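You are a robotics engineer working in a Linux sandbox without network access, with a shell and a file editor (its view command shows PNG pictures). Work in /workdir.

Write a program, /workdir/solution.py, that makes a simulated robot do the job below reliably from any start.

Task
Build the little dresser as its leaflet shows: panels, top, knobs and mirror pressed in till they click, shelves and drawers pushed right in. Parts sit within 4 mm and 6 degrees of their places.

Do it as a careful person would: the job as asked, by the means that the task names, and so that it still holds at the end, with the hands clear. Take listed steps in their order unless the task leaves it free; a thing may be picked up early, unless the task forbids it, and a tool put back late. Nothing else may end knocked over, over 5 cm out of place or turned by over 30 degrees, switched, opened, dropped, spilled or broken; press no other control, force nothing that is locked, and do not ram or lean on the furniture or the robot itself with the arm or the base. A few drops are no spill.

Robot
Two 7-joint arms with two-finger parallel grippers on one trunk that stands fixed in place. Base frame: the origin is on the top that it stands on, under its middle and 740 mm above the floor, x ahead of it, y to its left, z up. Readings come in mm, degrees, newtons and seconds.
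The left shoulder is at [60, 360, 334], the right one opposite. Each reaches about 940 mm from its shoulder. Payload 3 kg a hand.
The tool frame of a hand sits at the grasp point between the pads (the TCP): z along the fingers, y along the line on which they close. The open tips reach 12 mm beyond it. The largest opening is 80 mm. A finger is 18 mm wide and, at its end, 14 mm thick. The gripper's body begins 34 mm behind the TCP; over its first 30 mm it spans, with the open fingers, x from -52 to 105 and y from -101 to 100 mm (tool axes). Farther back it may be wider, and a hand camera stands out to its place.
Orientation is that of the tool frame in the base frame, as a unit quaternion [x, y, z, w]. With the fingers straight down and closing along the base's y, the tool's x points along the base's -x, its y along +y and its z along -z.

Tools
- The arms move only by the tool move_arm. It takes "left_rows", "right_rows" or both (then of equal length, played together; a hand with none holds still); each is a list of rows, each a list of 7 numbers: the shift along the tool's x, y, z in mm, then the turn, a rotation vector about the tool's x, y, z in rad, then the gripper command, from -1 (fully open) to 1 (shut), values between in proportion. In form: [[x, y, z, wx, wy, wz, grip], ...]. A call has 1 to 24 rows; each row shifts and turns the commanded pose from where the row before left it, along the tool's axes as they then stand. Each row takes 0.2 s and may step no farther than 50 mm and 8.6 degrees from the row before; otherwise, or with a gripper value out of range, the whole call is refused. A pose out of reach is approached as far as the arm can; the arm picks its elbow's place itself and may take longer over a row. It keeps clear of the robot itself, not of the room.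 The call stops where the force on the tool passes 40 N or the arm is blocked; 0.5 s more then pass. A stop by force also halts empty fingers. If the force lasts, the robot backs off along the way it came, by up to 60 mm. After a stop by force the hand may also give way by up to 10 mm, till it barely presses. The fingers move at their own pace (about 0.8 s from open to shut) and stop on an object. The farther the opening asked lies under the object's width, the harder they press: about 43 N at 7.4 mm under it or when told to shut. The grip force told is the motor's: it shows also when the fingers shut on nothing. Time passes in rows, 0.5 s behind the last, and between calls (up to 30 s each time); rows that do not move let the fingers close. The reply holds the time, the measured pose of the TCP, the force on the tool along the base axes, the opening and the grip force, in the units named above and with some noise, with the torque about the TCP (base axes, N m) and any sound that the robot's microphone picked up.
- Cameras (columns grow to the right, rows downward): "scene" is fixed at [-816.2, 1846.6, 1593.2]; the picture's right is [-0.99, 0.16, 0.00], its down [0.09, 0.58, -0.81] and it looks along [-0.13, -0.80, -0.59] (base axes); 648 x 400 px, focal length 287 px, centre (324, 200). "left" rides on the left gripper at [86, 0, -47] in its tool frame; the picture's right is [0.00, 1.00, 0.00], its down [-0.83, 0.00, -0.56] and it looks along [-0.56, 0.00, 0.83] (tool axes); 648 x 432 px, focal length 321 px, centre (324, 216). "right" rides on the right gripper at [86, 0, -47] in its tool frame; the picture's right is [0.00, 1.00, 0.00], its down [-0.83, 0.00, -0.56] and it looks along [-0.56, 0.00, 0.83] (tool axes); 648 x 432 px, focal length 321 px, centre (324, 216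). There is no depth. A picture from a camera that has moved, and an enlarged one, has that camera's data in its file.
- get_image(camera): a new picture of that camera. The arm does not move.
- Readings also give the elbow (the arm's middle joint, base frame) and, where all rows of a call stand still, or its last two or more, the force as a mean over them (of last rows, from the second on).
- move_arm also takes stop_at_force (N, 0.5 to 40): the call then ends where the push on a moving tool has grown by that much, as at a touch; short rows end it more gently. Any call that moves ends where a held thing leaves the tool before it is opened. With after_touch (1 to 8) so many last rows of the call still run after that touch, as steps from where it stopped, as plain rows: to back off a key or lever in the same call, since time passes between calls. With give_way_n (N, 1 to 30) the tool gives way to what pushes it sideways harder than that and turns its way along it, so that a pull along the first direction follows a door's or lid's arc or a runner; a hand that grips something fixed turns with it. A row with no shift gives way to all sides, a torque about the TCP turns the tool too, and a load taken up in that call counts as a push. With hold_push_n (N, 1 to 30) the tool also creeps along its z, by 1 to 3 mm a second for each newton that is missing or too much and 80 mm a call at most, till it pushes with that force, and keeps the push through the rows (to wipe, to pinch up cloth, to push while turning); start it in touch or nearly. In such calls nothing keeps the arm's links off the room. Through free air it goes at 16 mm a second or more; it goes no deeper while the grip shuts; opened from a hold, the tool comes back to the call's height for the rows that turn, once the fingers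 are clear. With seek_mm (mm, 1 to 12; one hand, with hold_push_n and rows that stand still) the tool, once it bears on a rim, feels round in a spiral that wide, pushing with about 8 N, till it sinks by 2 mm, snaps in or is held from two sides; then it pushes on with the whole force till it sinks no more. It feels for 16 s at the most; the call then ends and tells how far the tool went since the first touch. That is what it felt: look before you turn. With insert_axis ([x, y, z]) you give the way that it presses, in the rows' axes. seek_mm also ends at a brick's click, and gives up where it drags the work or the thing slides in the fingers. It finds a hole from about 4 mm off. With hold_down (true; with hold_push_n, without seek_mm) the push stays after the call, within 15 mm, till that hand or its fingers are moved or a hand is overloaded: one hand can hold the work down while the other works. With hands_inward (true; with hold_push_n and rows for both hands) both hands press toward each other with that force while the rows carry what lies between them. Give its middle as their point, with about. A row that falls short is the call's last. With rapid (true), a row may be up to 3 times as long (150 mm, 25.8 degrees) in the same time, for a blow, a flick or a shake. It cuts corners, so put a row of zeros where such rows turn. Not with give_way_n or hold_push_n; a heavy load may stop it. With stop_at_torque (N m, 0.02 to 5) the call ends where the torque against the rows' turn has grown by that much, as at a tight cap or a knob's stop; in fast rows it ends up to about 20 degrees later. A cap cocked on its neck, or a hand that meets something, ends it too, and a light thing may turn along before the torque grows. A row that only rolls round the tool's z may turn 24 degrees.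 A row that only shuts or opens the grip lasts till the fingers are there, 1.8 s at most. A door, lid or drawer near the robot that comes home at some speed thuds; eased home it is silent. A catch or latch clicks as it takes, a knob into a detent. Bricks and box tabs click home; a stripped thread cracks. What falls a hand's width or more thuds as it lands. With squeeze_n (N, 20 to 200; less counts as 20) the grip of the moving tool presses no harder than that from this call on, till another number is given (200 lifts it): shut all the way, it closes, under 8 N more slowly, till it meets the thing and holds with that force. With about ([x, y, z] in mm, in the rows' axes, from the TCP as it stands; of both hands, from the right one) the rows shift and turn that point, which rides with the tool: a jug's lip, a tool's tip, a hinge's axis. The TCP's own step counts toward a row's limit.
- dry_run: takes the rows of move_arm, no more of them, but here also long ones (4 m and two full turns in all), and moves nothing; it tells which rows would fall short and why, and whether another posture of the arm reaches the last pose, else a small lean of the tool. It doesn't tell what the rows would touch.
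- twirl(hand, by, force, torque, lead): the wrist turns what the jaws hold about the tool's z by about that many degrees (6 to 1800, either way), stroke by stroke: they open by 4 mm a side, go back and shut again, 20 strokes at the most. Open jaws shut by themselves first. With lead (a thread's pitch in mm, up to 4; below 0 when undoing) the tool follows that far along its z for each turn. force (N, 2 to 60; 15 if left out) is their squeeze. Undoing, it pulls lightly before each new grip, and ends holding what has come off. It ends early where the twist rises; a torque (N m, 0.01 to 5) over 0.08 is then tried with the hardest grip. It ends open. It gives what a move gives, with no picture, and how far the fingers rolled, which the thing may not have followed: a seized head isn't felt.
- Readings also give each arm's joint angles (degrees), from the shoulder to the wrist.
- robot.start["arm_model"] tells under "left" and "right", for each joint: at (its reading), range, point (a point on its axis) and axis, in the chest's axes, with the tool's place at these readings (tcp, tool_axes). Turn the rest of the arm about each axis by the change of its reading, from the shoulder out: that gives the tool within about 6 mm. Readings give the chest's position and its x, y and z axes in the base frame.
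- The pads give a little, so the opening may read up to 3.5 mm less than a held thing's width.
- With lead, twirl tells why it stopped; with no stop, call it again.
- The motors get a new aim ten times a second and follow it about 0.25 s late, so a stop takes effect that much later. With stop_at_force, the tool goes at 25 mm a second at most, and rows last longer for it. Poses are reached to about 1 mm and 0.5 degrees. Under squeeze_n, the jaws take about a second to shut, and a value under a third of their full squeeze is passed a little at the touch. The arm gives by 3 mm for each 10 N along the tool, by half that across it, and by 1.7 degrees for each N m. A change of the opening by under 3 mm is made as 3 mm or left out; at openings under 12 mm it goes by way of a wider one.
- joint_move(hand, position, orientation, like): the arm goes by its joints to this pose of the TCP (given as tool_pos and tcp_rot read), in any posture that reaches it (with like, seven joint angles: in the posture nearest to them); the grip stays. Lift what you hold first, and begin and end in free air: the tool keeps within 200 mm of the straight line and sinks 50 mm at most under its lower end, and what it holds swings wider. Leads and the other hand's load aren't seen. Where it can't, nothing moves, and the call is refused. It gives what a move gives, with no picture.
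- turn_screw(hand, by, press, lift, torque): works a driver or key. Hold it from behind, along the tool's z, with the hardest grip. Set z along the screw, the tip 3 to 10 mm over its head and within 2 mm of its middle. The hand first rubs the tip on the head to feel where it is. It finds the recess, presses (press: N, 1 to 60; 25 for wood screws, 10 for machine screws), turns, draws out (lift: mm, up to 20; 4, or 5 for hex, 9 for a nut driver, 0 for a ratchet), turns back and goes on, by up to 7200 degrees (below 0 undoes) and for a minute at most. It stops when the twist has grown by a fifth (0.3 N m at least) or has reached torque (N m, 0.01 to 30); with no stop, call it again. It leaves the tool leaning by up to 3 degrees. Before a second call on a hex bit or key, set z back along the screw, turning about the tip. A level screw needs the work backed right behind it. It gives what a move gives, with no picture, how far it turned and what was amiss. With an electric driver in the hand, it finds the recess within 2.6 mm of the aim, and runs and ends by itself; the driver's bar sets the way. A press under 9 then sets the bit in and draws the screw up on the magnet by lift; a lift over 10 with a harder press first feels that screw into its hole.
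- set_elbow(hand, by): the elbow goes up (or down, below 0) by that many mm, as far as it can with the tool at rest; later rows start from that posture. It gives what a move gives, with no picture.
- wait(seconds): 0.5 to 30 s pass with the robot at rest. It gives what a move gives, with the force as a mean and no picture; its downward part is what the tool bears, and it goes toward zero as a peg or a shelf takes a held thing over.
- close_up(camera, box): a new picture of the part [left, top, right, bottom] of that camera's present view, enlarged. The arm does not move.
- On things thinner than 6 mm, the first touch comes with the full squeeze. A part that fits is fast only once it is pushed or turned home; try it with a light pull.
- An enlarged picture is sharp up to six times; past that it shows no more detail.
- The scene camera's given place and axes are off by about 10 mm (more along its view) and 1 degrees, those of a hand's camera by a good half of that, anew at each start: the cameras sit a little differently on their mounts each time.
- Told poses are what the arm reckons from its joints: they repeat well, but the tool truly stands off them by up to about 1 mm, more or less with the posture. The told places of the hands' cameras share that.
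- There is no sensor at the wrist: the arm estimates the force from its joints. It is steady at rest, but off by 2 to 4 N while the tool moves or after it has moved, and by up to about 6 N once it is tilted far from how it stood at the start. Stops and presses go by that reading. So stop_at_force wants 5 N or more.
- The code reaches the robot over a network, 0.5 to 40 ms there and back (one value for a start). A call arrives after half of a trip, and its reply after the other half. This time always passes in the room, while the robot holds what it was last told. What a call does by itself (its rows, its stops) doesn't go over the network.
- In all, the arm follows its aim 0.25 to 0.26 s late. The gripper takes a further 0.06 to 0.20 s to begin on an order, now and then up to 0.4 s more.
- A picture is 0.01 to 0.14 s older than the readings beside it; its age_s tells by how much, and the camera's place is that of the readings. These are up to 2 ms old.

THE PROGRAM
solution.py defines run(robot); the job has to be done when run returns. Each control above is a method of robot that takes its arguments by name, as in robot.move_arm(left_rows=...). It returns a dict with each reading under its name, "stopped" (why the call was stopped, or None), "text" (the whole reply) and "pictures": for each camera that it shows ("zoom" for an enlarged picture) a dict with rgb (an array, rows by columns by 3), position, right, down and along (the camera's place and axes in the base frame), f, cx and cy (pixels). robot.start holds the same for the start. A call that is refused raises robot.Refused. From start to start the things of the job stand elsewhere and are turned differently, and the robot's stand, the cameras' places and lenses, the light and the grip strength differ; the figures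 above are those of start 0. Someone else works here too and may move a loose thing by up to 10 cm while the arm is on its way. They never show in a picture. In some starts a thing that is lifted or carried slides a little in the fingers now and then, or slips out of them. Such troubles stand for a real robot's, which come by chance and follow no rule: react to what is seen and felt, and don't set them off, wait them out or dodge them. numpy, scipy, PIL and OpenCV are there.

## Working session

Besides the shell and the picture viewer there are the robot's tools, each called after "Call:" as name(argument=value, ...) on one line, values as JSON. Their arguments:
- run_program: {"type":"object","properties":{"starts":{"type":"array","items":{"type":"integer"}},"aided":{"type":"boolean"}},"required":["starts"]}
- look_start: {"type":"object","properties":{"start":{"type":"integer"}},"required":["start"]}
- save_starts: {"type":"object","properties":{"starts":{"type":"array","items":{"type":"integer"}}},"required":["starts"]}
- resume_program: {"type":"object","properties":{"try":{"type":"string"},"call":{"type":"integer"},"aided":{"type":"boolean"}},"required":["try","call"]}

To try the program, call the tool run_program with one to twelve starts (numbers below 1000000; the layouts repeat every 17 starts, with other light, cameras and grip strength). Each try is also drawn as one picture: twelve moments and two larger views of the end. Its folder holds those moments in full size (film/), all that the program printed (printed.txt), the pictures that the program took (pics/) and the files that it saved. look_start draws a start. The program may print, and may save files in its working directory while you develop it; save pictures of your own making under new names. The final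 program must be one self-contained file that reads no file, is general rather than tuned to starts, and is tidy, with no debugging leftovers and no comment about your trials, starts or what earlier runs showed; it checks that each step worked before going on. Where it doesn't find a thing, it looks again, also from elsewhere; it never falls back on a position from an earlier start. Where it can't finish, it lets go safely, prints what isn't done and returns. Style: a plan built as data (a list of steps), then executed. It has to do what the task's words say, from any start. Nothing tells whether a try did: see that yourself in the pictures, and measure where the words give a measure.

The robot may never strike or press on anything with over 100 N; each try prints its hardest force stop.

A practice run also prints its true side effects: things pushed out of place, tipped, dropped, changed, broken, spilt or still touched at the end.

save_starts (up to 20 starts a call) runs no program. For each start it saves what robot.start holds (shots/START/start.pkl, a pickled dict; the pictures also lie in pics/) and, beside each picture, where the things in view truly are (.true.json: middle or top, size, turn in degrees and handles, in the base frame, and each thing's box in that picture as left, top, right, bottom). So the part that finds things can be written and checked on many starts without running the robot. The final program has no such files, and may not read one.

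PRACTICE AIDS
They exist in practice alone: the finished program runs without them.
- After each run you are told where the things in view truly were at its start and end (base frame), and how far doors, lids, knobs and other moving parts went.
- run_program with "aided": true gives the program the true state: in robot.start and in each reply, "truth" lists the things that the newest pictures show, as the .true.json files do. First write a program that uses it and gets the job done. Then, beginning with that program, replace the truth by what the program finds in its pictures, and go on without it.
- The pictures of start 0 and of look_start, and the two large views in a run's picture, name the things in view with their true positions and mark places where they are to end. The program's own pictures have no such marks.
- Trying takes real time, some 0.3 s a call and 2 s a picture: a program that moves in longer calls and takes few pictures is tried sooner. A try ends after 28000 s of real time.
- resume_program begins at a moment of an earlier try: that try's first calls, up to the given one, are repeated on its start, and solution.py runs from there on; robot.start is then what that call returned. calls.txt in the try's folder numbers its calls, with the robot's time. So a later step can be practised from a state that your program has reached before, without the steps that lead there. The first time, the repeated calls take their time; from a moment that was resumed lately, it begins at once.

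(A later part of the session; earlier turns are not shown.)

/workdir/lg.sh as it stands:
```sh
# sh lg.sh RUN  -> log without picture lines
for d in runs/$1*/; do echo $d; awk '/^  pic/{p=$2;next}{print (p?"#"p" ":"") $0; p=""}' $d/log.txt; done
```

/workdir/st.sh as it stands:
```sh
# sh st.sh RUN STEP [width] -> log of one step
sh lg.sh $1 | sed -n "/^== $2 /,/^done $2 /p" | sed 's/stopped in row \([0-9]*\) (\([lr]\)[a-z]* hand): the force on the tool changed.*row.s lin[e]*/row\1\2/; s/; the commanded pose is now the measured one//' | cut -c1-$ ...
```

```bash
cd /workdir && sh st.sh 095_start150 11 2>&1 | head -80
```

```text
== 11 push drawer 3 in
carry drawer right 9.89 [50.0 27.0 -44.4 80.2 -80.2 61.5] [253.1 -93.1 88.9 0.0 0.0 45.0]
#79 measure drawer 0.80 [1.2 2.5 0.5 0.1 -0.0 -0.2]
grip drawer right 2.60 [-0.6 -0.6 0.6 -0.2 -0.3 -0.1]
  STOP 827.50 stopped (right hand): the held thing left the tool None
TROUBLE the right arm was stopped on its way
LOST drawer 0.00 ['heard: snap', 'heard: snap']
TROUBLE the drawer is not where it was
#83 again drawer [202.0 -104.2 0.0] 4 0.64 156.08 [222.8 -63.8 0.4 27.1 112.3 112.1]
carry drawer left 10.70 [-67.5 18.5 -2.5 84.9 35.2 35.2] False
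#84 measure drawer 0.78 [0.5 0.9 0.3 0.0 0.1 0.1]
grip drawer left 4.30 [-0.1 0.2 0.1 -0.1 -0.1 0.1]
shows plinth 4
#85 in hand drawer 0.66 [-1.1 0.0 0.3 0.1 -3.4 -0.3]
#86 measure plinth 0.73 [-0.2 -0.1 -0.3 -0.0 0.0 0.3]
aside 0.81 [-1.8 0.3 -0.6 0.2 0.1 -0.6]
entered 78.40 [2.9 -3.0 -0.4]
in 30.40 []
#87 adjust drawer 0.87 [3.1 1.0 -3.0 0.1 -0.0 1.0]
measure plinth 0.71 [0.2 0.4 0.4 0.1 -0.0 -0.2]
adjust drawer 0.87 [-0.4 0.2 -0.3 0.0 0.1 0.2]
  STOP 929.10 stopped in row 10 (right hand): the force on the tool changed by as much as was asked; the commanded pose now lies on the row's li 8 [40.7 16.2 12.3 132.6 -
  press 7.61 4.10
  press 7.61 8.80
  STOP 932.50 row2r 8 [40.5 16.3 12.3 132.6 -6.2 31.7 70.8] [373.8 60.5 124.2 -20.7 -178.6 -0.0] [-0.7 1.1 0.6]
  press 7.51 3.80
  press 7.51 6.80
  STOP 936.30 row2r 8 [40.2 16.5 12.3 132.2 -5.9 31.9 70.2] [376.8 60.7 124.0 -20.7 -178.6 -0.2] [-0.7 0.1 0.4]
  press 7.31 2.60
  press 7.21 6.90
  STOP 940.30 row2r 8 [40.5 16.3 12.3 132.5 -6.1 31.8 70.8] [373.7 60.8 124.1 -20.9 -178.6 -0.0] [-1.8 -1.2 1.7]
pushed 6.41 []
TROUBLE the drawer is not home
#88 adjust drawer 0.84 [0.5 -0.4 -0.4 0.1 -0.1 -0.1]
measure plinth 0.72 [0.5 0.2 0.0 0.1 -0.0 -0.2]
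adjust drawer 0.84 [-0.3 0.4 -0.1 0.1 0.0 0.2]
  STOP 947.60 row9r 8 [43.8 16.0 9.1 132.8 -4.1 31.2 69.6] [373.3 61.3 124.1 -21.2 -178.5 -0.7] [-0.3 0.6 1.7]
  press 7.30 3.50
  press 7.20 8.20
  STOP 951.20 row2r 8 [43.7 16.2 9.2 132.5 -3.9 31.5 69.2] [373.7 61.4 124.2 -20.8 -178.3 -0.5] [0.3 0.6 2.2]
  press 7.20 2.90
  press 7.10 7.70
  STOP 954.90 row2r 8 [43.3 16.4 9.3 132.2 -3.6 31.7 68.5] [376.8 60.7 124.0 -20.8 -178.1 -0.5] [-1.0 0.9 1.6]
  press 7.30 3.20
  press 7.20 7.60
  STOP 959.00 row2r 8 [43.8 16.2 9.1 132.4 -4.2 31.8 69.6] [373.9 61.6 124.1 -21.0 -178.4 -0.0] [0.2 -0.7 1.7]
pushed 6.30 []
TROUBLE the drawer is not home
#89 adjust drawer 0.85 [0.0 0.3 9.9 0.1 -0.1 0.1]
measure plinth 0.74 [-0.2 0.1 0.1 0.0 0.1 -0.0]
adjust drawer 0.85 [-0.1 -0.1 -0.1 0.0 -0.0 0.1]
  STOP 966.50 stopped in row 10 (right hand): the force on the tool changed by as much as was asked; the commanded pose now lies on the row's li 8 [46.9 15.9 6.2 132.7 -2
  press 7.05 5.80
  STOP 969.60 row3r 8 [46.8 16.0 6.2 132.5 -2.7 31.5 68.5] [374.0 61.4 124.1 -21.0 -178.5 -0.4] [-0.5 1.0 1.5]
  press 7.25 3.20
  press 7.25 8.30
  STOP 973.40 row2r 8 [46.4 16.2 6.3 132.3 -2.4 31.7 67.9] [376.5 60.6 124.0 -21.0 -178.3 -0.4] [-0.7 -1.3 1.1]
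  press 7.05 3.30
  press 7.05 8.00
  STOP 977.80 row2r 8 [46.7 16.0 6.4 132.5 -2.5 31.6 68.3] [373.6 61.0 124.0 -20.8 -178.4 -0.2] [-0.6 0.1 1.8]
pushed 6.05 []
TROUBLE the drawer is not home
#90 adjust drawer 0.86 [0.1 -0.1 0.1 0.0 -0.0 -0.1]
measure plinth 0.75 [0.1 -0.0 0.1 0.0 0.0 -0.0]
adjust drawer 0.85 [-0.0 0.1 -0.1 -0.0 -0.0 0.1]
  STOP 985.40 stopped in row 10 (right hand): the force on the tool changed by as much as was asked; the commanded pose now lies on the row's li 8 [49.1 15.9 4.1 132.7 -1
  press 7.14 3.20
  press 7.14 8.00
  STOP 989.00 row2r 8 [48.8 16.1 4.2 132.4 -1.1 31.6 67.0] [374.2 61.7 124.2 -20.7 -178.3 -0.4] [-0.6 0.3 1.4]
  press 7.04 3.40
  press 7.04 8.50
  STOP 992.70 row2r 8 [48.7 16.1 4.1 132.3 -1.0 31.7 67.2] [376.5 60.7 123.9 -21.3 -178.2 -0.4] [0.8 1.2 0.7]
  press 6.84 2.40
  press 6.74 6.90
  STOP 996.90 row2r 8 [48.9 16.0 4.2 132.5 -1.2 31.6 67.7] [373.3 61.7 124.1 -21.2 -178.3 -0.2] [0.6 -1.9 0.8]
pushed 6.04 []
TROUBLE the drawer is not home
#91 adjust drawer 0.86 [0.5 0.3 -0.0 -0.1 -0.0 -0.4]
measure plinth 0.73 [0.0 0.4 0.0 0.1 0.0 0.0]
adjust drawer 0.85 [-0.3 -0.0 -0.0 -0.1 0.0 -0.0]
```

```bash
cd /workdir && sed -n 530,1150p src/job.py
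```

```text
class Builder(Planner):
    """Carries the steps out."""

    # -- taking and setting down

    def grasp(self, option, part, motion):
        """Looks at a part once more and grips it, in a posture from which it can be moved as motion says."""
        hand, grip = option.hand, option.grip
        hand.enter(self.pick_way(part, grip, motion), option.postures)
        hand.open(grip.opening)
        view = hand.look(self.room.corners(part), 20)
        self.measure(part.root, [view])
        if part.root is not part and not self.adjust(part, view, (0.7, 0.4, 0.3, 0.4, 0.3, 0.3)):
            raise Missing(part)
        T = part.T
        self.failures.append((part, grip.T))
        hand.glide(T @ grip.T @ shift(z=-28), step=15, stop_at_force=15)
        hand.settle(T @ grip.T @ shift(z=-28))
        if not hand.move(hand.aim @ shift(z=28), step=5, stop_at_force=10):
            if apart(hand.T, T @ grip.T) > 2.5:
                raise Trouble(f"something keeps the fingers from the {part.name}")
            hand.move(hand.aim @ shift(z=-0.5))
        hand.open(0)
        log("grip", part.name, hand.name, hand.width, untwist(inv(T @ grip.T) @ hand.T))
        if not abs(hand.width - grip.width) < 5.5 or hand.width < 1.2:
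            self.let_go(hand, grip.opening)
            raise Trouble(f"the {part.name} is not between the fingers")
        off = untwist(inv(T @ grip.T) @ hand.T) * (1, 0, 1, 0, 1, 0)
        part.local, part.parent, self.grips[hand] = inv(grip.T @ twist(off)), hand, grip
        self.origin = T[:2, 3]
        self.failures.clear()

    def check_hold(self, hand):
        part = hand.held
        if hand.width < max(1.2, self.grips[hand].width - 8):
            log("LOST", part.name, hand.width, self.sounds[-2:])
            part.put(part.T)
            raise Missing(part, self.origin, (self.origin + part.T[:2, 3]) / 2)

    def regard(self, hand, view=None, limit=6):
        """Corrects how the part lies in the fingers. Tells whether that is as before, within limit mm and degrees.

        Edge-on, a panel shows little of that and other plates nothing; nor does the dresser as it is tipped. A knob that cannot be made out is no longer fit to be seated so."""
        self.check_hold(hand)
        part, before, grip = hand.held, hand.held.local, self.grips[hand]
        narrow = edge_on(part, grip)
        covered = part.shape.round and hidden((hand.T @ hand.camera)[:3, 3], apply(part.T, part.shape.points), self.around(part)).mean() > 0.2
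        if narrow and part.name in ("shelf", "mirror") or part.name == "knob" and grip.short is None or covered or self.tilting:
            return True
        shape, others = self.room.whole(part), self.around(part) * (not part.shape.round)

        def fits(view, tries):
            return [Fit(shape, hand.T @ slip @ before, [view], (slide, 0.3, slide * (slide > 2 or not shape.round), 0.4, swing, 0.4),
                        others, inv(before) @ turn("y", -61)) for slip, slide, swing in tries]
        kept, slid = fits(view or hand.look(self.room.corners(part), 20), [(HERE, 0.4, 0.3) if narrow else (HERE, 1.5, 1.5), (HERE, 6, 4)])
        fit = slid if slid.weight > kept.weight + (0.08 if narrow or shape.round else 0.02) else kept
        if fit.score < 0.58 and not shape.round:
            slips = sagging(hand.T) + [turn("y", a) for a in range(-80, 81, 10)]
            fit = max([fit, *fits(hand.look(), [(slip, 7, 4) for slip in slips])], key=lambda other: other.weight + 0.08 * (other is fit))
        log("in hand", part.name, fit.score, untwist(inv(hand.T) @ fit.T @ inv(before)))
        if shape.round and fit.score < 0.52:
            self.grips[hand] = grip._replace(short=None)
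            return False
        if fit.score > 0.45:
            part.put(fit.T, hand)
        return np.abs(untwist(part.local @ inv(before))).max() < limit

    def verify_hold(self, hand, view=None, limit=6):
        if not self.regard(hand, view, limit):
            raise Trouble(f"the {hand.held.name} has slid in the fingers")

    def let_go(self, hand, opening):
        hand.aim = hand.T
        hand.open(opening)
        hand.glide(hand.aim @ shift(z=-25), step=10)
        hand.glide(hand.aim @ shift(z=-45))

    def set_down(self, hand, part, spot, height=30):
        hand.glide(shift(z=height) @ spot.T @ inv(part.local), stop_at_force=12)
        self.verify_hold(hand, limit=6 if height > 12 else 18)
        hand.settle(shift(z=12) @ spot.T @ inv(part.local), part.local)
        hand.move(shift(z=-12.5) @ hand.aim, step=3, stop_at_force=10)
        self.check_hold(hand)
        log("set down", untwist(inv(spot.T) @ part.T))
        if part.T[2, 3] - spot.T[2, 3] > (12 if spot.tumbles or part.name == "knob" else 3):
            raise Trouble(f"the {part.name} does not come down on the table")
        part.put(shift(*(part.T - spot.T)[:2, 3]) @ spot.T)
        self.let_go(hand, max(45 * spot.tumbles, self.grips[hand].opening))
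        if spot.tumbles:
            self.visited.append(spot.T)
            raise Missing(part)
        view = hand.look(self.room.corners(part), 20)
        if part.name == "knob":
            fit = self.knob_at(apply(part.T, (0, 0, 6.5)), view, self.around(part))
            log("knob now", fit.score, untwist(inv(part.T) @ fit.T))
            if fit.score < 0.55:
                raise Missing(part)
            part.put(fit.T)
        self.measure(part, [view])

    # -- parts that the jaws cannot take as they lie

    def drag(self, hand, way):
        """Presses the fingertips on what lies under the first pose of way, and takes that along through the others."""
        hand.glide(way[0] @ shift(z=-12), stop_at_force=12)
        hand.move(way[0] @ shift(z=12), step=2, stop_at_force=8)
        touch = inv(way[0]) @ hand.T
        hand.move(*[T @ touch for T in way[1:]], step=10, angle=6, hold_push_n=10)
        log("dragged", untwist(touch), untwist(inv(way[-1]) @ hand.T), hand.read("ft_force"))
        hand.aim = hand.T

    def shove(self, part):
        """Moves a part aside with the fingertips, and sees where that and what it lay against have gone. Tells whether there was a way."""
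        option, motion, dragging = self.shoving(part)
        if not option:
            return False
        hand, way = option.hand, self.pick_way(part, option.grip, motion)
        log("shove", part.name, dragging, untwist(way[1]), (way[2] - way[1])[:3, 3])
        hand.open(0)
        hand.enter(way, option.postures)
        if dragging:
            self.drag(hand, way[1:])
        elif hand.move(way[1] @ shift(z=-30)) and hand.move(way[1], step=5, stop_at_force=10):
            hand.move(way[2], step=5, stop_at_force=10)
        self.visited.append(footing(part))
        part.put(motion(part.T)[-1])
        hand.move(hand.aim @ shift(z=-105))
        self.find_again(part)
        for block in self.all("panel block") + self.all("knob block"):
            if apart(block.T, self.visited[-1]) < 2 * block.shape.half.max():
                self.measure(block, [self.overlook(block.T[:2, 3]).look(self.room.corners(block), 40)])
        return True

    def shunt(self, *parts):
        """Slides the lying dresser to a better place, and away from these parts. Tells whether it did."""
        dresser = self.dresser
        option, motion = self.shunting(parts)
        if option:
            log("shunt", untwist(motion(dresser.T)[-1]))
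            self.grasp(option, dresser, motion)
            option.hand.move(*motion(option.hand.aim), step=8, stop_at_force=22)
            dresser.put(bedded(self.room.whole(dresser), dresser.T, 10, 10))
            self.leave_dresser(option.hand)
        return bool(option)

    def slide(self, part, goal):
        """Drags a flat shelf along till its footing is at goal. Tells whether there was a way."""
        option, motion = self.sliding(part, goal)
        if not option:
            return False
        hand = option.hand
        hand.enter(self.pick_way(part, option.grip, motion), option.postures)
        hand.open(option.grip.opening)
        self.measure(part, [hand.look(self.room.corners(part), 20)])
        self.drag(hand, self.pick_way(part, option.grip, motion)[1:])
        hand.glide(hand.aim @ shift(z=-105))
        part.put(motion(part.T)[-1])
        self.measure(part, [hand.look(self.room.corners(part), 25)])
        return True

    def pry(self, part, place):
        """Pushes a flat shelf to a place along the panel block, and raises it there by its other edge. Tells whether a hand could."""
        block, option = self.all("panel block")[0], self.pry_option(part)
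        if not option:
            return False
        hand, place = option.hand, inv(block.T) @ place

        def measure_both():
            view = hand.look(np.vstack([self.room.corners(part), self.room.corners(block)]))
            self.measure(block, [view])
            self.measure(part, [view])
        hand.enter(self.pick_way(part, option.grip, prying), option.postures)
        hand.open(option.grip.opening)
        measure_both()
        place, start = block.T @ place, bedded(SHELF, part.T) @ option.grip.T
        log("lies", untwist(inv(place) @ footing(part)))
        self.failures.append((part, option.grip.T))
        self.visited.append(place)
        hand.glide(shift(z=15) @ start, step=15, stop_at_force=15)
        hand.settle(shift(z=15) @ start)
        hand.move(shift(z=-15) @ hand.aim, step=3, stop_at_force=8)
        hand.settle(start)
        hand.move(*[hand.aim @ inv(start) @ T @ option.grip.T for T in prying(place @ FLAT_SHELF)], step=4, stop_at_force=20)
        hand.glide(shift(z=6) @ hand.aim, step=1)
        hand.glide(hand.aim @ shift(z=-100))
        part.put(place @ UPRIGHT_SHELF)
        measure_both()
        return True

    def stand_up(self, part):
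        """A flat shelf is too wide for the jaws: slides it to the panel block, or pries it up there. Tells whether anything was done."""
        if part.name != "shelf" or abs(part.T[2, 1]) < 0.998 or part.T[2, 3] > 5:
            return False
        for place in self.backstops(part):
            alike = [part.T @ shift(z=44) @ turn(axis, 180) @ shift(z=-44) for axis in "xyz"]
            part.put(bedded(SHELF, max([part.T, *alike], key=lambda T: np.trace(inv(place @ FLAT_SHELF) @ T)), 5, 5))
            off = untwist(inv(place) @ part.T @ inv(FLAT_SHELF))
            if self.pry(part, place @ shift(x=off[0])) if (np.abs(off[[0, 1, 5]]) < (18, 20, 10)).all() else self.slide(part, place @ shift(y=-8)):
                return True
        return False

    # -- fitting

    def press(self, hand, most, deepest, relax=True):
        """Down in small steps till it clicks, bears with most newtons, or the TCP is at deepest."""
        heard = len(self.sounds)
        while hand.read("ft_force")[2] - min(self.tare, 2) < most and hand.T[2, 3] > deepest and hand.T[2, 3] - hand.aim[2, 3] < 16:
            if not hand.move(shift(z=-1.5) @ hand.aim) or self.clicked(heard):
                break
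            log("  press", hand.T[2, 3] - deepest, hand.read("ft_force")[2] - self.tare)
        if relax:
            hand.move(hand.T)

    def right_itself(self, hand):
        """Eases the grip for a moment, so that a part that is cocked in its seat can settle."""
        hand.open(self.grips[hand].opening)
        hand.open(0)

    def clicked(self, since):
        return any("snap" in sound for sound in self.sounds[since:])

    def look_from_aside(self, hand, part, spot):
        """Has the other hand see how a held part stands to its seat. Tells whether it could."""
        seat, other = self.lead(part, spot, 0), hand.other
        points = np.vstack([self.room.corners(part), self.room.corners(self.dresser)])
        facing = np.degrees(np.arctan2(seat[1, 1], seat[0, 1]))
        bearings = sorted(facing + np.array([25, -25, 155, 205, 55, -55, 125, 235]), key=lambda a: turn("z", a)[:3, 0] @ hand.T[:3, 2])
        with hand.keeping_still():
            if other.held or not other.watch((part.T + seat)[:3, 3] / 2 + (0, 0, 20), bearings, (35, 55), hand.q):
                return False
            view = other.look(points)
            other.park()
        self.measure(self.dresser, [view])
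        pivot, before = inv(part.local), part.T
        tries = [(HERE, 1.5, 1), (HERE, 5, 5), (HERE, 5, 15)] + [(slip, 4, 4) for slip in sagging(hand.T)]
        fits = [Fit(part.shape, hand.T @ slip @ part.local, [view], (slide, 1, slide, 0.4, swing, 0.4), self.around(part), pivot) for slip, slide, swing in tries]
        fit = max(fits, key=lambda fit: fit.proof)
        log("aside", fit.score, untwist(inv(before) @ fit.T))
        if fit.score > 0.5:
            part.put(fit.T, hand)
        if np.abs(untwist(inv(before) @ part.T)[3:]).max() > 8:
            raise Trouble(f"the {part.name} has swung in the fingers")
        return fit.score > 0.5

    def line_up(self, hand, part, spot, views, aside):
        """Brings a part right over its seat by sight: with the views so far and one more, or by the other hand's camera. Tells whether it got there."""
        kind, tool = KINDS[part.name], lambda height: self.lead(part, spot, height) @ inv(part.local)
        hand.glide(tool(kind.entry + 22))
        if not (aside and self.look_from_aside(hand, part, spot)):
            near = hand.look(np.vstack([self.room.corners(part), apply(self.lead(part, spot, 0), part.shape.boxes.reshape(-1, 3))]), 25)
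            self.verify_hold(hand, near)
            if self.shows(hand, self.dresser):
                self.measure(self.dresser, views + [near], 1.5)
        if not hand.move(tool(kind.entry + 14), tool(max(kind.entry + 3.1, 12.1 * (part.name == "side"))), step=4, stop_at_force=10):
            return False
        hand.glide(tool(kind.entry + 2.5), step=3)
        hand.settle(tool(kind.entry + 2.5), part.local @ shift(z=-min(kind.entry, 12) * (part.name != "shelf") - 77 * (part.name == "drawer")))
        return True

    def feel_in(self, hand, part, spot, seek):
        """Lowers a part into its seat, and presses it home or as far as the fingers can go. Tells whether it went."""
        kind, short, heard = KINDS[part.name], self.grips[hand].short, len(self.sounds)
        height = lambda: (part.T - self.lead(part, spot, 0))[2, 3]
        descend = lambda to, step, force: hand.move(shift(z=to - height()) @ hand.aim, step=step, stop_at_force=force)
        self.tare = hand.read("ft_force")[2]
        descend(max(kind.entry - 6, short), 2, 8)
        log("entered", height(), hand.read("ft_force"))
        if height() > kind.entry - 3 and seek and not self.clicked(heard):
            hand.move(hand.aim, hand.aim, hold_push_n=10, seek_mm=4, insert_axis=(-hand.aim[2, :3]).tolist())
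            hand.aim = hand.T
            log("seek", height(), self.reading["stopped"])
        if height() < kind.entry - 3:
            for force in (8, 16):
                if height() > short + 4 and descend(short + 3, 5, force):
                    break
< truncated lines 276-294 >
...ews.append(hand.look(self.room.corners(self.dresser)))
            self.measure(self.dresser, views)
        self.verify_hold(hand)
        for attempt in range(4):
            aside = not sees or attempt >= (1 if part.name in PLATES else 2)
            if self.line_up(hand, part, spot, [] if attempt else views, aside) and self.feel_in(hand, part, spot, attempt or part.name == "knob"):
                return self.let_go(hand, self.grips[hand].opening)
            hand.glide(shift(z=(self.lead(part, spot, KINDS[part.name].entry + 22) - part.T)[2, 3]) @ hand.T, step=5)
        self.grips[hand] = self.grips[hand]._replace(short=None) if part.name == "knob" else self.grips[hand]
        raise Trouble(f"the {part.name} does not go in")

    def ease_in(self, hand, tool):
        """Where the front of a drawer has caught on the edge above it: draws it off that with the fingertips, and pushes on to tool."""
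        for aside in (-2, -2.5, 5):
            self.press(hand, 5, tool[2, 3] - 1, relax=False)
            hand.move(shift(*aside * self.dresser.T[:3, 2]) @ hand.aim, step=1)
            if hand.move(shift(z=tool[2, 3] - hand.aim[2, 3]) @ hand.aim, step=2, stop_at_force=8):
                return

    def push_home(self, part, seat):
        """Presses a part that is in its seat with the closed fingertips."""
        kind, option, dresser = KINDS[part.name], self.push_option(part), self.dresser
        hand, way = option.hand, self.pick_way(part, option.grip, lambda T: [])
        hand.open(0)
        hand.enter(way, option.postures)
        view = hand.look(self.room.corners(dresser))
        proud = (part.T - dresser.T @ seat)[2, 3]
        if not kind.clicks:
            self.adjust(part, view, (2, 2.5, 5, 0.5, 0.5, 1.3), [shift(z=-sunk) @ part.T for sunk in np.arange(0, proud + 5, 10)])
        self.measure(dresser, [view])
        if not self.adjust(part, view, (1.5, 1.5, 1, 0.5, 0.5, 0.5)) or not self.is_seated(part, seat):
            part.put(part.T)
            raise Missing(part)
        home = shift(z=(dresser.T @ seat - part.T)[2, 3]) @ part.T
        tool = shift(z=-2) @ home @ option.grip.T
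        hand.glide(shift(z=20) @ part.T @ option.grip.T)
        self.tare, heard = hand.read("ft_force")[2], len(self.sounds)
        hand.move(tool, step=3, stop_at_force=8)
        if not self.clicked(heard) and (hand.T - tool)[2, 3] < 6:
            self.press(hand, 31 if kind.clicks else 7, tool[2, 3] - 5)
        if not kind.clicks and (hand.T - tool)[2, 3] > 2:
            self.ease_in(hand, tool)
        above = (hand.T - tool)[2, 3]
        log("pushed", above, self.sounds[heard:])
        part.fitted = self.clicked(heard) or abs(above) < (0.8 if kind.clicks else 2)
        hand.glide(way[0])
        if not part.fitted:
            raise Trouble(f"the {part.name} is not home")
        part.put(home, dresser)
        self.adjust(part, hand.look(self.room.corners(part)), (1.5, 1.5, 0, 0.3, 0.3, 1))

    def carry(self, option, part):
        hand, self.latest = option.hand, part
        log("carry", part.name, hand.name, option.cost, untwist(option.grip.T), option.spot.seat is None and untwist(option.spot.T))
        pick, motion = self.skimming(option, part)
        if pick:
            self.grasp(pick, part, motion)
            hand.move(*[T @ inv(part.local) for T in motion(part.T)], step=20, stop_at_force=20)
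            self.check_hold(hand)
            if apart(part.T, option.spot.T) < 25:
                return self.set_down(hand, part, option.spot, 12)
        elif hand.held is not part:
            lift = self.lift(part)
            self.grasp(option, part, lift)
            hand.glide(*lift(hand.aim))
            self.check_hold(hand)
        way = self.place_way(part, option.grip._replace(T=inv(part.local)), option.spot)
        hand.enter(way, hand.postures(way, self.room.riders(hand)))
        self.check_hold(hand)
        if option.spot.seat is None:
            self.set_down(hand, part, option.spot)
        else:
            self.insert(hand, part, option.spot)

    # -- the steps

    def fit(self, name, seat):
        """Gets a loose part of this kind into its seat; if need be by way of places on the table, or after moving the dresser."""
        for _ in range(7):
            if any(part.fitted and apart(part.T, self.dresser.T @ seat) < 8 for part in self.all(name)):
                return
            for hand in self.hands:
                if hand.held and hand.held.name != name:
                    self.put_aside(hand.held)
            for part in self.loose(name):
                if part.astray and not part.parent:
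                    self.reconsider(part, seat)
            parts = [part for part in self.loose(name) if part.parent in self.hands]
            seated = [part for part in self.loose(name) if not parts and self.is_seated(part, seat)]
            if seated:
                seated[0].put(seated[0].T, self.dresser)
                self.push_home(seated[0], seat)
                continue
            parts = parts or sorted(self.loose(name), key=lambda part: (part is not self.latest, self.hardship(part, part.T)))
            moves = itertools.chain(((self.next_move(part, seat), part) for part in parts), self.clearings(parts, seat),
                                    ((self.unloading(part), part) for part in parts if self.room.need and (part.astray or part.parent in self.hands)))
            option, part = next((move for move in moves if move[0]), (None, None))
            strays = [part for part in parts if part.astray and not part.parent]
            remedies = ((1, self.stand_up, strays), (1, self.shunt, strays), (2, self.shove, strays), (3, self.shunt, parts))
            if option:
                if part.name == "knob block":
                    self.homes.setdefault(part, part.T)
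                self.carry(option, part)
            elif not any(remedy(part) for need, remedy, these in remedies if self.room.need >= need for part in these):
                break
        raise Cramped(f"no grip gets the {name} to its place")

    def reconsider(self, part, seat):
        """Where a stray part looks the same the other way up, takes it to be so if that helps: a shelf anywhere, a drawer in its seat."""
        if part.name == "shelf":
            part.put(min((part.T, part.T @ UPENDED_SHELF), key=lambda T: self.hardship(part, T)))
        if part.name == "drawer" and self.holds_with(part, part.T @ UPENDED_DRAWER, lambda: self.is_seated(part, seat)):
            part.put(part.T @ UPENDED_DRAWER)

    def put_aside(self, thing):
        """Sets a thing down that was being moved out of the way."""
        spots = self.asides(thing, lambda: True) if thing in self.homes else self.stages(thing, HERE, lambda: True)
        option = self.transfer(thing, spots, 1)
        if not option:
            raise Cramped(f"there is no place for the {thing.name}")
        self.carry(option, thing)

    def hardship(self, part, T):
        """How hard a part is to take in the pose T."""
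        with self.supposing(part, T, part.parent):
            return min((pick.cost for pick in itertools.islice(self.picks(part, self.grips_of(part)), 2)), default=np.inf)

    def make_room(self):
        """Stands the dresser where it can be laid down and filled. If it has fallen on its back and no hand can raise it, it stays so."""
        dresser = self.dresser
        if self.tilting or not dresser.parent and leaning(dresser.T) > 45 and self.tip_option(tipping(90, 0)):
            self.tip(0)
        if dresser.parent or leaning(dresser.T) < 45 and not self.workable():
            option = self.transfer(dresser, self.sites(), 2)
            if not option:
                raise Cramped("there is no room to lay the dresser down")
            self.carry(option, dresser)

    def tip(self, end):
        """Tips the dresser to an angle, also from half way."""
        dresser = self.dresser
        if not self.tilting:
            if not dresser.parent and abs(leaning(dresser.T) - end) < 10:
                return
            if dresser.parent or end and self.room.need > 1 and not self.tip_option(tipping(leaning(dresser.T), end)):
                self.make_room()
            if not end and self.room.need > 2:
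                self.shunt()
            option = self.tip_option(tipping(leaning(dresser.T), end))
            if not option:
                raise Cramped("no hand can tip the dresser")
            self.grasp(option, dresser, tipping(leaning(dresser.T), end))
        hand = dresser.parent
        hand.move(*[T @ inv(dresser.local) for T in tipping(leaning(dresser.T), end)(dresser.T)], step=8, angle=5, stop_at_force=22)
        self.check_hold(hand)
        if abs(leaning(dresser.T) - end) > 7:
            hand.move(shift(z=2) @ hand.aim)
            raise Trouble("the dresser has caught while being tipped")
        dresser.put(level(dresser.T @ inv(tipped(end))) @ tipped(end))
        log("tipped", hand.read("ft_force"))
        self.leave_dresser(hand)

    def leave_dresser(self, hand):
        self.let_go(hand, self.grips[hand].opening)
        corners = self.room.corners(self.dresser)
        self.measure(self.dresser, [self.overlook(corners.mean(0)[:2], 480).look(corners, 30)])

    def look_over(self):
        """Looks at the front of the standing dresser. A drawer that has slid out no longer counts as fitted."""
        dresser, corners = self.dresser, self.room.corners(self.dresser)
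        bearings = np.degrees(np.arctan2(dresser.T[1, 1], dresser.T[0, 1])) + np.array([25, -25, 0, 50, -50])
        hand = next((hand for slope in (50, 68) for hand in self.nearest(dresser.T[:2, 3]) if hand.watch(corners.mean(0), bearings, [slope])), None)
        view = (hand or self.overlook(apply(dresser.T, (0, -130, 0))[:2], 480)).look(corners, 50)
        self.measure(dresser, [view])
        for drawer in sorted(self.all("drawer"), key=lambda drawer: -drawer.T[2, 3]):
            for knob in self.all("knob"):
                if apart(knob.T, drawer.T @ shift(y=18.5)) < 8:
                    knob.put(knob.T, drawer)
            if drawer.fitted:
                seat = min((dresser.T @ step.seat for step in FILLING if step.part == "drawer"), key=lambda T: apart(T, drawer.T))
                drawer.put(seat @ shift(x=(inv(seat) @ drawer.T)[0, 3]), dresser)
            shape, others = self.room.whole(drawer), self.around(drawer)
            home, *out = [Fit(shape, drawer.T @ shift(z=z), [view], (0.6, 0.4, 0.6 + 2 * bool(z), 0.2, 0.3, 0.2), others) for z in (0, *range(6, 70, 6))]
            fit = max(out, key=lambda fit: fit.weight)
            log("front", home.score, home.weight, fit.score, fit.weight, untwist(inv(drawer.T) @ fit.T)[2])
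            if drawer.parent and fit.score > 0.5 and fit.weight > home.weight + 0.08 and apart(fit.T, drawer.T) > 2.5:
                drawer.fitted = False
                drawer.put(fit.T, dresser)
            elif drawer.parent and home.score < 0.25 and not self.loose("drawer"):
                drawer.fitted = False
                drawer.put(drawer.T)
                raise Missing(drawer)

    def stand_clear(self):
        for hand in self.hands:
            if not hand.park():
                raise Unreachable(f"the {hand.name} arm does not get clear")

    # -- when something goes wrong

    def back_off(self):
        """Takes the hands away from whatever they are close to."""
        for hand in self.hands:
            hand.aim = hand.T
            if hand.held:
                self.regard(hand)
            if hand.held is not self.dresser and hand.fits([hand.T] * 2, hand.opening, load=self.room.riders(hand), margin=25) < 0:
                hand.move(shift(z=70) @ hand.T if hand.held else hand.T @ shift(z=-70), step=15, stop_at_force=20)

    def attempt(self, step):
        """Does a step, and after a setback finds out how things stand and tries again. Tells whether it is done."""
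        self.room.assume(0)
        lost = None
        for hand in self.hands:
            hand.barred.clear()
        for trial in range(18):
            try:
                if trial:
                    self.back_off()
                if lost:
                    self.find_again(lost.thing, *lost.places)
                    lost = None
                step.action(self)
                return True
            except (Trouble, self.robot.Refused) as trouble:
                print(f"{step.words}: {trouble}")
                log("TROUBLE", trouble)
                lost = trouble if isinstance(trouble, Missing) else lost
                if isinstance(trouble, Cramped):
                    if self.room.need > 3:
                        break
                    self.room.assume(self.room.need + 1)
        return False

    def give_up(self):
        """Lowers whatever the hands hold till it rests, lets go and stands clear."""
        for hand in self.hands:
            part, hand.aim = hand.held, hand.T
            if part:
                with suppress(Trouble, self.robot.Refused):
                    option = self.unloading(part)
                    if option:
                        hand.enter(self.place_way(part, option.grip, option.spot))
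                hand.move(shift(z=-self.room.corners(part)[:, 2].min() - 2) @ hand.aim, step=10, stop_at_force=8)
                part.put(part.T)
                with suppress(Trouble):
                    self.let_go(hand, self.grips[hand].opening)
        with suppress(Trouble, self.robot.Refused):
            self.back_off()
        with suppress(Trouble, self.robot.Refused):
            self.stand_clear()


Step = namedtuple("Step", "words action part seat", defaults=(None, None))
FLOORS = (18, 60.7, 102.7)


def fitting(words, part, seat):
    return Step(words, lambda builder: builder.fit(part, seat), part, seat)


FILLING = [Step("lay the dresser on its back", lambda builder: builder.tip(90)),
           *[fitting(f"slide shelf {k + 1} in", "shelf", shift(0, 41, z) @ turn("x", 90)) for k, z in enumerate((58.9, 100.9))],
           *[fitting(f"push drawer {k + 1} in", "drawer", shift(0, -52, z + 0.5) @ turn("x", 90)) for k, z in enumerate(FLOORS)],
           *[fitting(f"press knob {k + 1} in", "knob", shift(0, -52, z + 18.8) @ turn("x", 90)) for k, z in enumerate(FLOORS)],
           Step("stand the dresser up", lambda builder: builder.tip(0)),
           Step("see that the drawers have stayed in", Builder.look_over)]
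PLAN = [Step("find the kit", Builder.survey),
        fitting("press the back panel in", "back", shift(0, 44, 18)),
        *[fitting(f"press the {which} side in", "side", shift(x, -3, 18) @ turn("z", 90)) for which, x in (("left", -59), ("right", 59))],
        fitting("press the top on", "top", shift(z=140)),
        Step("stand the dresser where there is room", Builder.make_room),
        *FILLING,
        fitting("press the mirror in", "mirror", shift(0, 24, 168)),
        Step("stand clear", Builder.stand_clear)]
```

```bash
cd /workdir && sh st.sh 095_start156 15 | cut -c1-200; sh st.sh 095_start156 16| cut -c1-200; sh st.sh 095_start156 17| cut -c1-220; ls runs/095_start156 runs/095_start150; ls runs/095_start150/pics | tail -50 | tr '\n' ' '
```

```text
== 15 stand the dresser up
  REFUSED joint_move it found no way there; nothing moved {'hand': 'right', 'position': [171.01, 109.29, 98.38], 'orientation': [0.93, -0.13, 0.35, 0.05], 'like': [90.83,
#131 measure plinth 0.89 [-0.1 -0.3 -0.2 -0.0 -0.1 -0.0]
grip plinth right 45.90 [0.6 -0.2 0.1 -0.2 0.2 -0.1]
tipped [-5.4 0.1 4.3]
#132 measure plinth 0.91 [-1.8 0.8 0.2 -0.0 0.0 -0.2]
done 15 True clock 1414.70 cpu 14.73
== 16 see that the drawers have stayed in
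#133 measure plinth 0.73 [0.2 0.2 0.2 -0.0 0.0 -0.0]
front 0.72 0.53 0.73 0.53 1.01
front 0.82 0.66 0.82 0.66 0.63
front 0.86 0.69 0.85 0.69 0.27
done 16 True clock 1419.40 cpu 1.71
== 17 press the mirror in
carry mirror right 5.34 [0.0 0.0 62.0 -178.5 -0.0 23.5] False
#134 measure panel block 0.77 [0.1 -0.2 -0.0 -0.0 -0.0 -0.1]
adjust mirror 0.80 [-0.1 -0.3 0.0 -0.2 -0.0 0.0]
grip mirror right 5.50 [-0.1 0.4 -0.2 0.1 0.0 -0.3]
shows plinth 211
#135 measure plinth 0.85 [-0.0 -0.1 -0.2 0.0 -0.0 -0.2]
#136 shows plinth 210
measure plinth 0.85 [0.0 0.0 0.1 0.0 -0.0 0.0]
  STOP 1458.50 row5r 8 [45.3 6.0 15.2 123.0 -5.2 65.5 -190.1] [316.6 68.8 241.8 136.6 101.9 -17.4] [0.7 0.8 0.5]
entered 11.21 [0.7 0.8 0.5]
in 11.21 []
#137 measure plinth 0.76 [-0.3 -0.5 -0.1 -0.1 0.0 0.3]
aside 0.74 [-5.8 -0.1 0.3 -0.1 7.8 0.0]
  STOP 1480.40 row5r 8 [44.2 1.5 15.4 129.9 -2.3 55.4 -193.1] [315.4 65.7 240.6 140.3 105.8 -8.6] [1.0 0.4 1.1]
entered 10.24 [1.0 0.4 1.1]
  TEXT 1497.30 ['the right tool went since the first touch: [-0.9, -2.5, -1.1]']
seek 9.06 None
in 9.06 []
  REFUSED joint_move it found no way there; nothing moved {'hand': 'left', 'position': [544.41, 306.76, 520.03], 'orientation': [0.17, -0.51, 0.69, 0.49], 'like': [-11.6,
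#138 measure plinth 0.71 [-1.9 -0.2 -0.1 -0.1 -0.0 -2.0]
aside 0.71 [-0.6 -0.5 0.2 -0.2 0.1 0.0]
  STOP 1528.00 row5r 8 [43.2 1.7 16.5 129.6 -2.1 55.6 -190.9] [314.1 67.6 240.2 142.2 103.3 -8.8] [0.4 0.8 1.9]
entered 10.15 [0.4 0.8 1.9]
  TEXT 1545.20 ['the right tool went since the first touch: [-1.3, -3.7, -1.0]']
seek 9.20 None
in 9.20 []
#139 measure plinth 0.75 [-3.2 -1.1 -0.2 -0.0 -0.0 -3.2]
aside 0.71 [2.4 0.6 0.5 0.2 -2.4 -0.1]
  STOP 1562.80 row5r 8 [42.4 3.0 17.8 127.7 -2.6 58.9 -187.2] [311.0 68.1 240.1 143.7 98.6 -12.1] [0.4 -0.6 2.2]
entered 10.62 [0.4 -0.6 2.2]
  TEXT 1579.90 ['the right tool went since the first touch: [-2.4, -3.3, -1.2]']
seek 9.53 None
in 9.53 []
TROUBLE the mirror does not go in
carry mirror right 1.68 [-2.0 -0.0 61.6 -179.3 -0.1 14.9] False
shows plinth 221
#140 measure plinth 0.85 [-2.1 -0.6 0.2 0.1 -0.0 -2.2]
#141 shows plinth 208
measure plinth 0.85 [-0.0 0.2 0.1 0.0 -0.0 0.0]
  STOP 1592.20 row5r 8 [41.2 3.1 19.0 127.7 -2.1 59.1 -184.8] [309.6 68.5 239.6 146.1 95.2 -12.6] [1.1 0.3 1.8]
entered 9.87 [1.1 0.3 1.8]
in 9.87 []
#142 measure plinth 0.64 [-0.4 -0.3 -0.1 -0.1 0.0 0.3]
aside 0.72 [-0.1 -0.3 0.7 -0.1 1.5 0.1]
  STOP 1617.20 row5r 8 [40.8 2.0 19.3 129.3 -1.6 57.1 -186.1] [308.7 66.5 239.0 146.2 96.9 -10.7] [0.5 0.0 1.3]
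entered 10.13 [0.5 0.0 1.3]
  TEXT 1634.40 ['the right tool went since the first touch: [-0.3, -1.1, -0.7]']
seek 9.54 None
in 9.54 []
#143 measure plinth 0.64 [-2.3 -0.6 -0.1 -0.1 -0.0 -2.3]
aside 0.69 [1.0 0.3 0.3 -0.1 -0.2 0.0]
  STOP 1656.80 row5r 8 [40.0 1.9 20.3 129.5 -1.7 57.1 -183.4] [305.9 66.4 238.2 147.9 93.8 -10.7] [0.2 3.2 1.3]
entered 9.72 [0.2 3.2 1.3]
  TEXT 1674.10 ['the right tool went since the first touch: [-0.4, -1.3, -0.9]']
seek 9.19 None
in 9.19 []
#144 measure plinth 0.75 [-1.9 0.1 -0.3 -0.0 0.0 -2.7]
aside 0.71 [3.5 0.5 0.8 0.2 -4.3 -0.1]
  STOP 1693.20 row5r 8 [39.4 4.6 21.3 125.6 -2.3 62.7 -179.7] [304.9 69.4 238.8 148.2 88.8 -16.2] [0.8 1.5 0.9]
entered 10.96 [0.8 1.5 0.9]
  TEXT 1710.40 ['the right tool went since the first touch: [-1.0, -1.7, -0.8]']
seek 10.07 None
in 10.07 []
TROUBLE the mirror does not go in
carry mirror right 1.44 [-3.3 -0.5 60.1 -178.8 0.0 19.7] False
shows plinth 211
#145 measure plinth 0.82 [-2.6 -0.8 0.3 0.1 -0.0 -2.0]
#146 shows plinth 209
measure plinth 0.86 [0.1 0.1 0.0 0.1 -0.0 -0.0]
  STOP 1722.80 row5r 8 [38.2 4.7 22.5 125.6 -1.7 63.0 -178.1] [303.1 69.1 238.0 149.8 86.3 -17.0] [-0.1 0.6 1.1]
entered 9.82 [-0.1 0.6 1.1]
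in 9.82 []
#147 measure plinth 0.76 [0.1 -0.2 -0.1 -0.1 0.1 0.3]
aside 0.68 [2.0 0.1 1.3 0.1 -1.7 -0.1]
  STOP 1739.80 row5r 8 [38.0 5.5 22.7 124.4 -1.9 65.0 -178.0] [303.2 68.5 238.4 148.9 85.7 -18.9] [-0.9 0.9 2.1]
entered 11.49 [-0.9 0.9 2.1]
  TEXT 1756.90 ['the right tool went since the first touch: [-1.3, -1.5, -0.9]']
seek 10.59 None
in 10.59 []
#148 measure plinth 0.76 [-1.9 -0.9 -0.0 -0.0 0.0 -1.5]
aside 0.71 [1.7 0.2 0.5 0.1 -2.2 -0.1]
  STOP 1774.40 row4r 8 [37.2 6.8 23.7 122.7 -2.1 67.7 -176.2] [301.6 68.5 238.1 148.8 83.2 -21.9] [-1.0 -0.4 2.8]
entered 11.56 [-1.0 -0.4 2.8]
  STOP 1778.50 stopped in row 2 (right hand): it sank and bears again, or is held from two sides None [37.2 8.1 23.8 122.5 -2.7 67.8 -175.7] [300.6 68.2 229.9 148.3 82.8 
  TEXT 1778.50 ['the right tool went since the first touch: [-0.7, -0.2, -8.1]']
seek 3.33 stopped in row 2 (right hand): it sank and bears again, or is held from two sides
  press 8.63 7.40
  press 7.73 8.50
  press 7.63 11.90
  press 7.53 16.60
  press 7.33 18.60
in 0.73 ['heard: snap']
done 17 True clock 1786.90 cpu 9.31
runs/095_start150:
calls.txt
film
film.png
log.txt
pics
printed.txt
solution.py
state1.pkl
state10.pkl
state11.pkl
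state12.pkl
state2.pkl
state3.pkl
state4.pkl
state5.pkl
state6.pkl
state7.pkl
state8.pkl
state9.pkl
v001.pkl
v002.pkl
v003.pkl
v004.pkl
v005.pkl
v006.pkl
v007.pkl
v008.pkl
v009.pkl
v010.pkl
v011.pkl
v012.pkl
v013.pkl
v014.pkl
v015.pkl
v016.pkl
v017.pkl
v018.pkl
v019.pkl
v020.pkl
v021.pkl
v022.pkl
v023.pkl
v024.pkl
v025.pkl
v026.pkl
v027.pkl
v028.pkl
v029.pkl
v030.pkl
v031.pkl
v032.pkl
v033.pkl
v034.pkl
v035.pkl
v036.pkl
v037.pkl
v038.pkl
v039.pkl
v040.pkl
v041.pkl
v042.pkl
v043.pkl
v044.pkl
v045.pkl
v046.pkl
v047.pkl
v048.pkl
v049.pkl
v050.pkl
v051.pkl
v052.pkl
v053.pkl
v054.pkl
v055.pkl
v056.pkl
v057.pkl
v058.pkl
v059.pkl
v060.pkl
v061.pkl
v062.pkl
v063.pkl
v064.pkl
v065.pkl
v066.pkl
v067.pkl
v068.pkl
v069.pkl
v070.pkl
v071.pkl
v072.pkl
v073.pkl
v074.pkl
v075.pkl
v076.pkl
v077.pkl
v078.pkl
v079.pkl
v080.pkl
v081.pkl
v082.pkl
v083.pkl
v084.pkl
v085.pkl
v086.pkl
v087.pkl
v088.pkl
v089.pkl
v090.pkl
v091.pkl
v092.pkl
v093.pkl
v094.pkl
v095.pkl
v096.pkl
v097.pkl
v098.pkl
v099.pkl
v100.pkl
v101.pkl
v102.pkl
v103.pkl
v104.pkl
v105.pkl
v106.pkl
v107.pkl
v108.pkl
v109.pkl
v110.pkl
v111.pkl
v112.pkl
v113.pkl
v114.pkl

runs/095_start156:
calls.txt
film
film.png
log.txt
pics
printed.txt
solution.py
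state1.pkl
state10.pkl
state11.pkl
state12.pkl
state13.pkl
state14.pkl
state15.pkl
state16.pkl
state17.pkl
state18.pkl
state19.pkl
state2.pkl
state3.pkl
state4.pkl
state5.pkl
state6.pkl
state7.pkl
state8.pkl
state9.pkl
v001.pkl
v002.pkl
v003.pkl
v004.pkl
v005.pkl
v006.pkl
v007.pkl
v008.pkl
v009.pkl
v010.pkl
v011.pkl
v012.pkl
v013.pkl
v014.pkl
v015.pkl
v016.pkl
v017.pkl
v018.pkl
v019.pkl
v020.pkl
v021.pkl
v022.pkl
v023.pkl
v024.pkl
v025.pkl
v026.pkl
v027.pkl
v028.pkl
v029.pkl
v030.pkl
v031.pkl
v032.pkl
v033.pkl
v034.pkl
v035.pkl
v036.pkl
v037.pkl
v038.pkl
v039.pkl
v040.pkl
v041.pkl
v042.pkl
v043.pkl
v044.pkl
v045.pkl
v046.pkl
v047.pkl
v048.pkl
v049.pkl
v050.pkl
v051.pkl
v052.pkl
v053.pkl
v054.pkl
v055.pkl
v056.pkl
v057.pkl
v058.pkl
v059.pkl
v060.pkl
v061.pkl
v062.pkl
v063.pkl
v064.pkl
v065.pkl
v066.pkl
v067.pkl
v068.pkl
v069.pkl
v070.pkl
v071.pkl
v072.pkl
v073.pkl
v074.pkl
v075.pkl
v076.pkl
v077.pkl
v078.pkl
v079.pkl
v080.pkl
v081.pkl
v082.pkl
v083.pkl
v084.pkl
v085.pkl
v086.pkl
v087.pkl
v088.pkl
v089.pkl
v090.pkl
v091.pkl
v092.pkl
v093.pkl
v094.pkl
v095.pkl
v096.pkl
v097.pkl
v098.pkl
v099.pkl
v100.pkl
v101.pkl
v102.pkl
v103.pkl
v104.pkl
v105.pkl
v106.pkl
v107.pkl
v108.pkl
v109.pkl
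v110.pkl
v111.pkl
v112.pkl
v113.pkl
v114.pkl
v115.pkl
v116.pkl
v117.pkl
v118.pkl
v119.pkl
v120.pkl
v121.pkl
v122.pkl
v123.pkl
v124.pkl
v125.pkl
v126.pkl
v127.pkl
v128.pkl
v129.pkl
v130.pkl
v131.pkl
v132.pkl
v133.pkl
v134.pkl
v135.pkl
v136.pkl
v137.pkl
v138.pkl
v139.pkl
v140.pkl
v141.pkl
v142.pkl
v143.pkl
v144.pkl
v145.pkl
v146.pkl
v147.pkl
v148.pkl
679_left.json 679_left.png 694_zoom.json 694_zoom.png 700_zoom.json 700_zoom.png 715_zoom.json 715_zoom.png 740_left.json 740_left.png 746_zoom.json 746_zoom.png 753_zoom.json 753_zoom.png 757_zoom.json 757_zoom.png 763_zoom.json 763_zoom.png 775_left.json 775_left.png 781_zoom.json 781_zoom.png 802_zoom.json 802_zoom.png 823_zoom.json 823_zoom.png 843_zoom.json 843_zoom.png 862_zoom.json 862_zoom.png 883_zoom.json 883_zoom.png 891_left.json 891_left.png 895_zoom.json 895_zoom.png 900_zoom.json 900_zoom.png 906_zoom.json 906_zoom.png 917_zoom.json 917_zoom.png 935_zoom.json 935_zoom.png 952_zoom.json 952_zoom.png 977_zoom.json 977_zoom.png 996_zoom.json 996_zoom.png 
```

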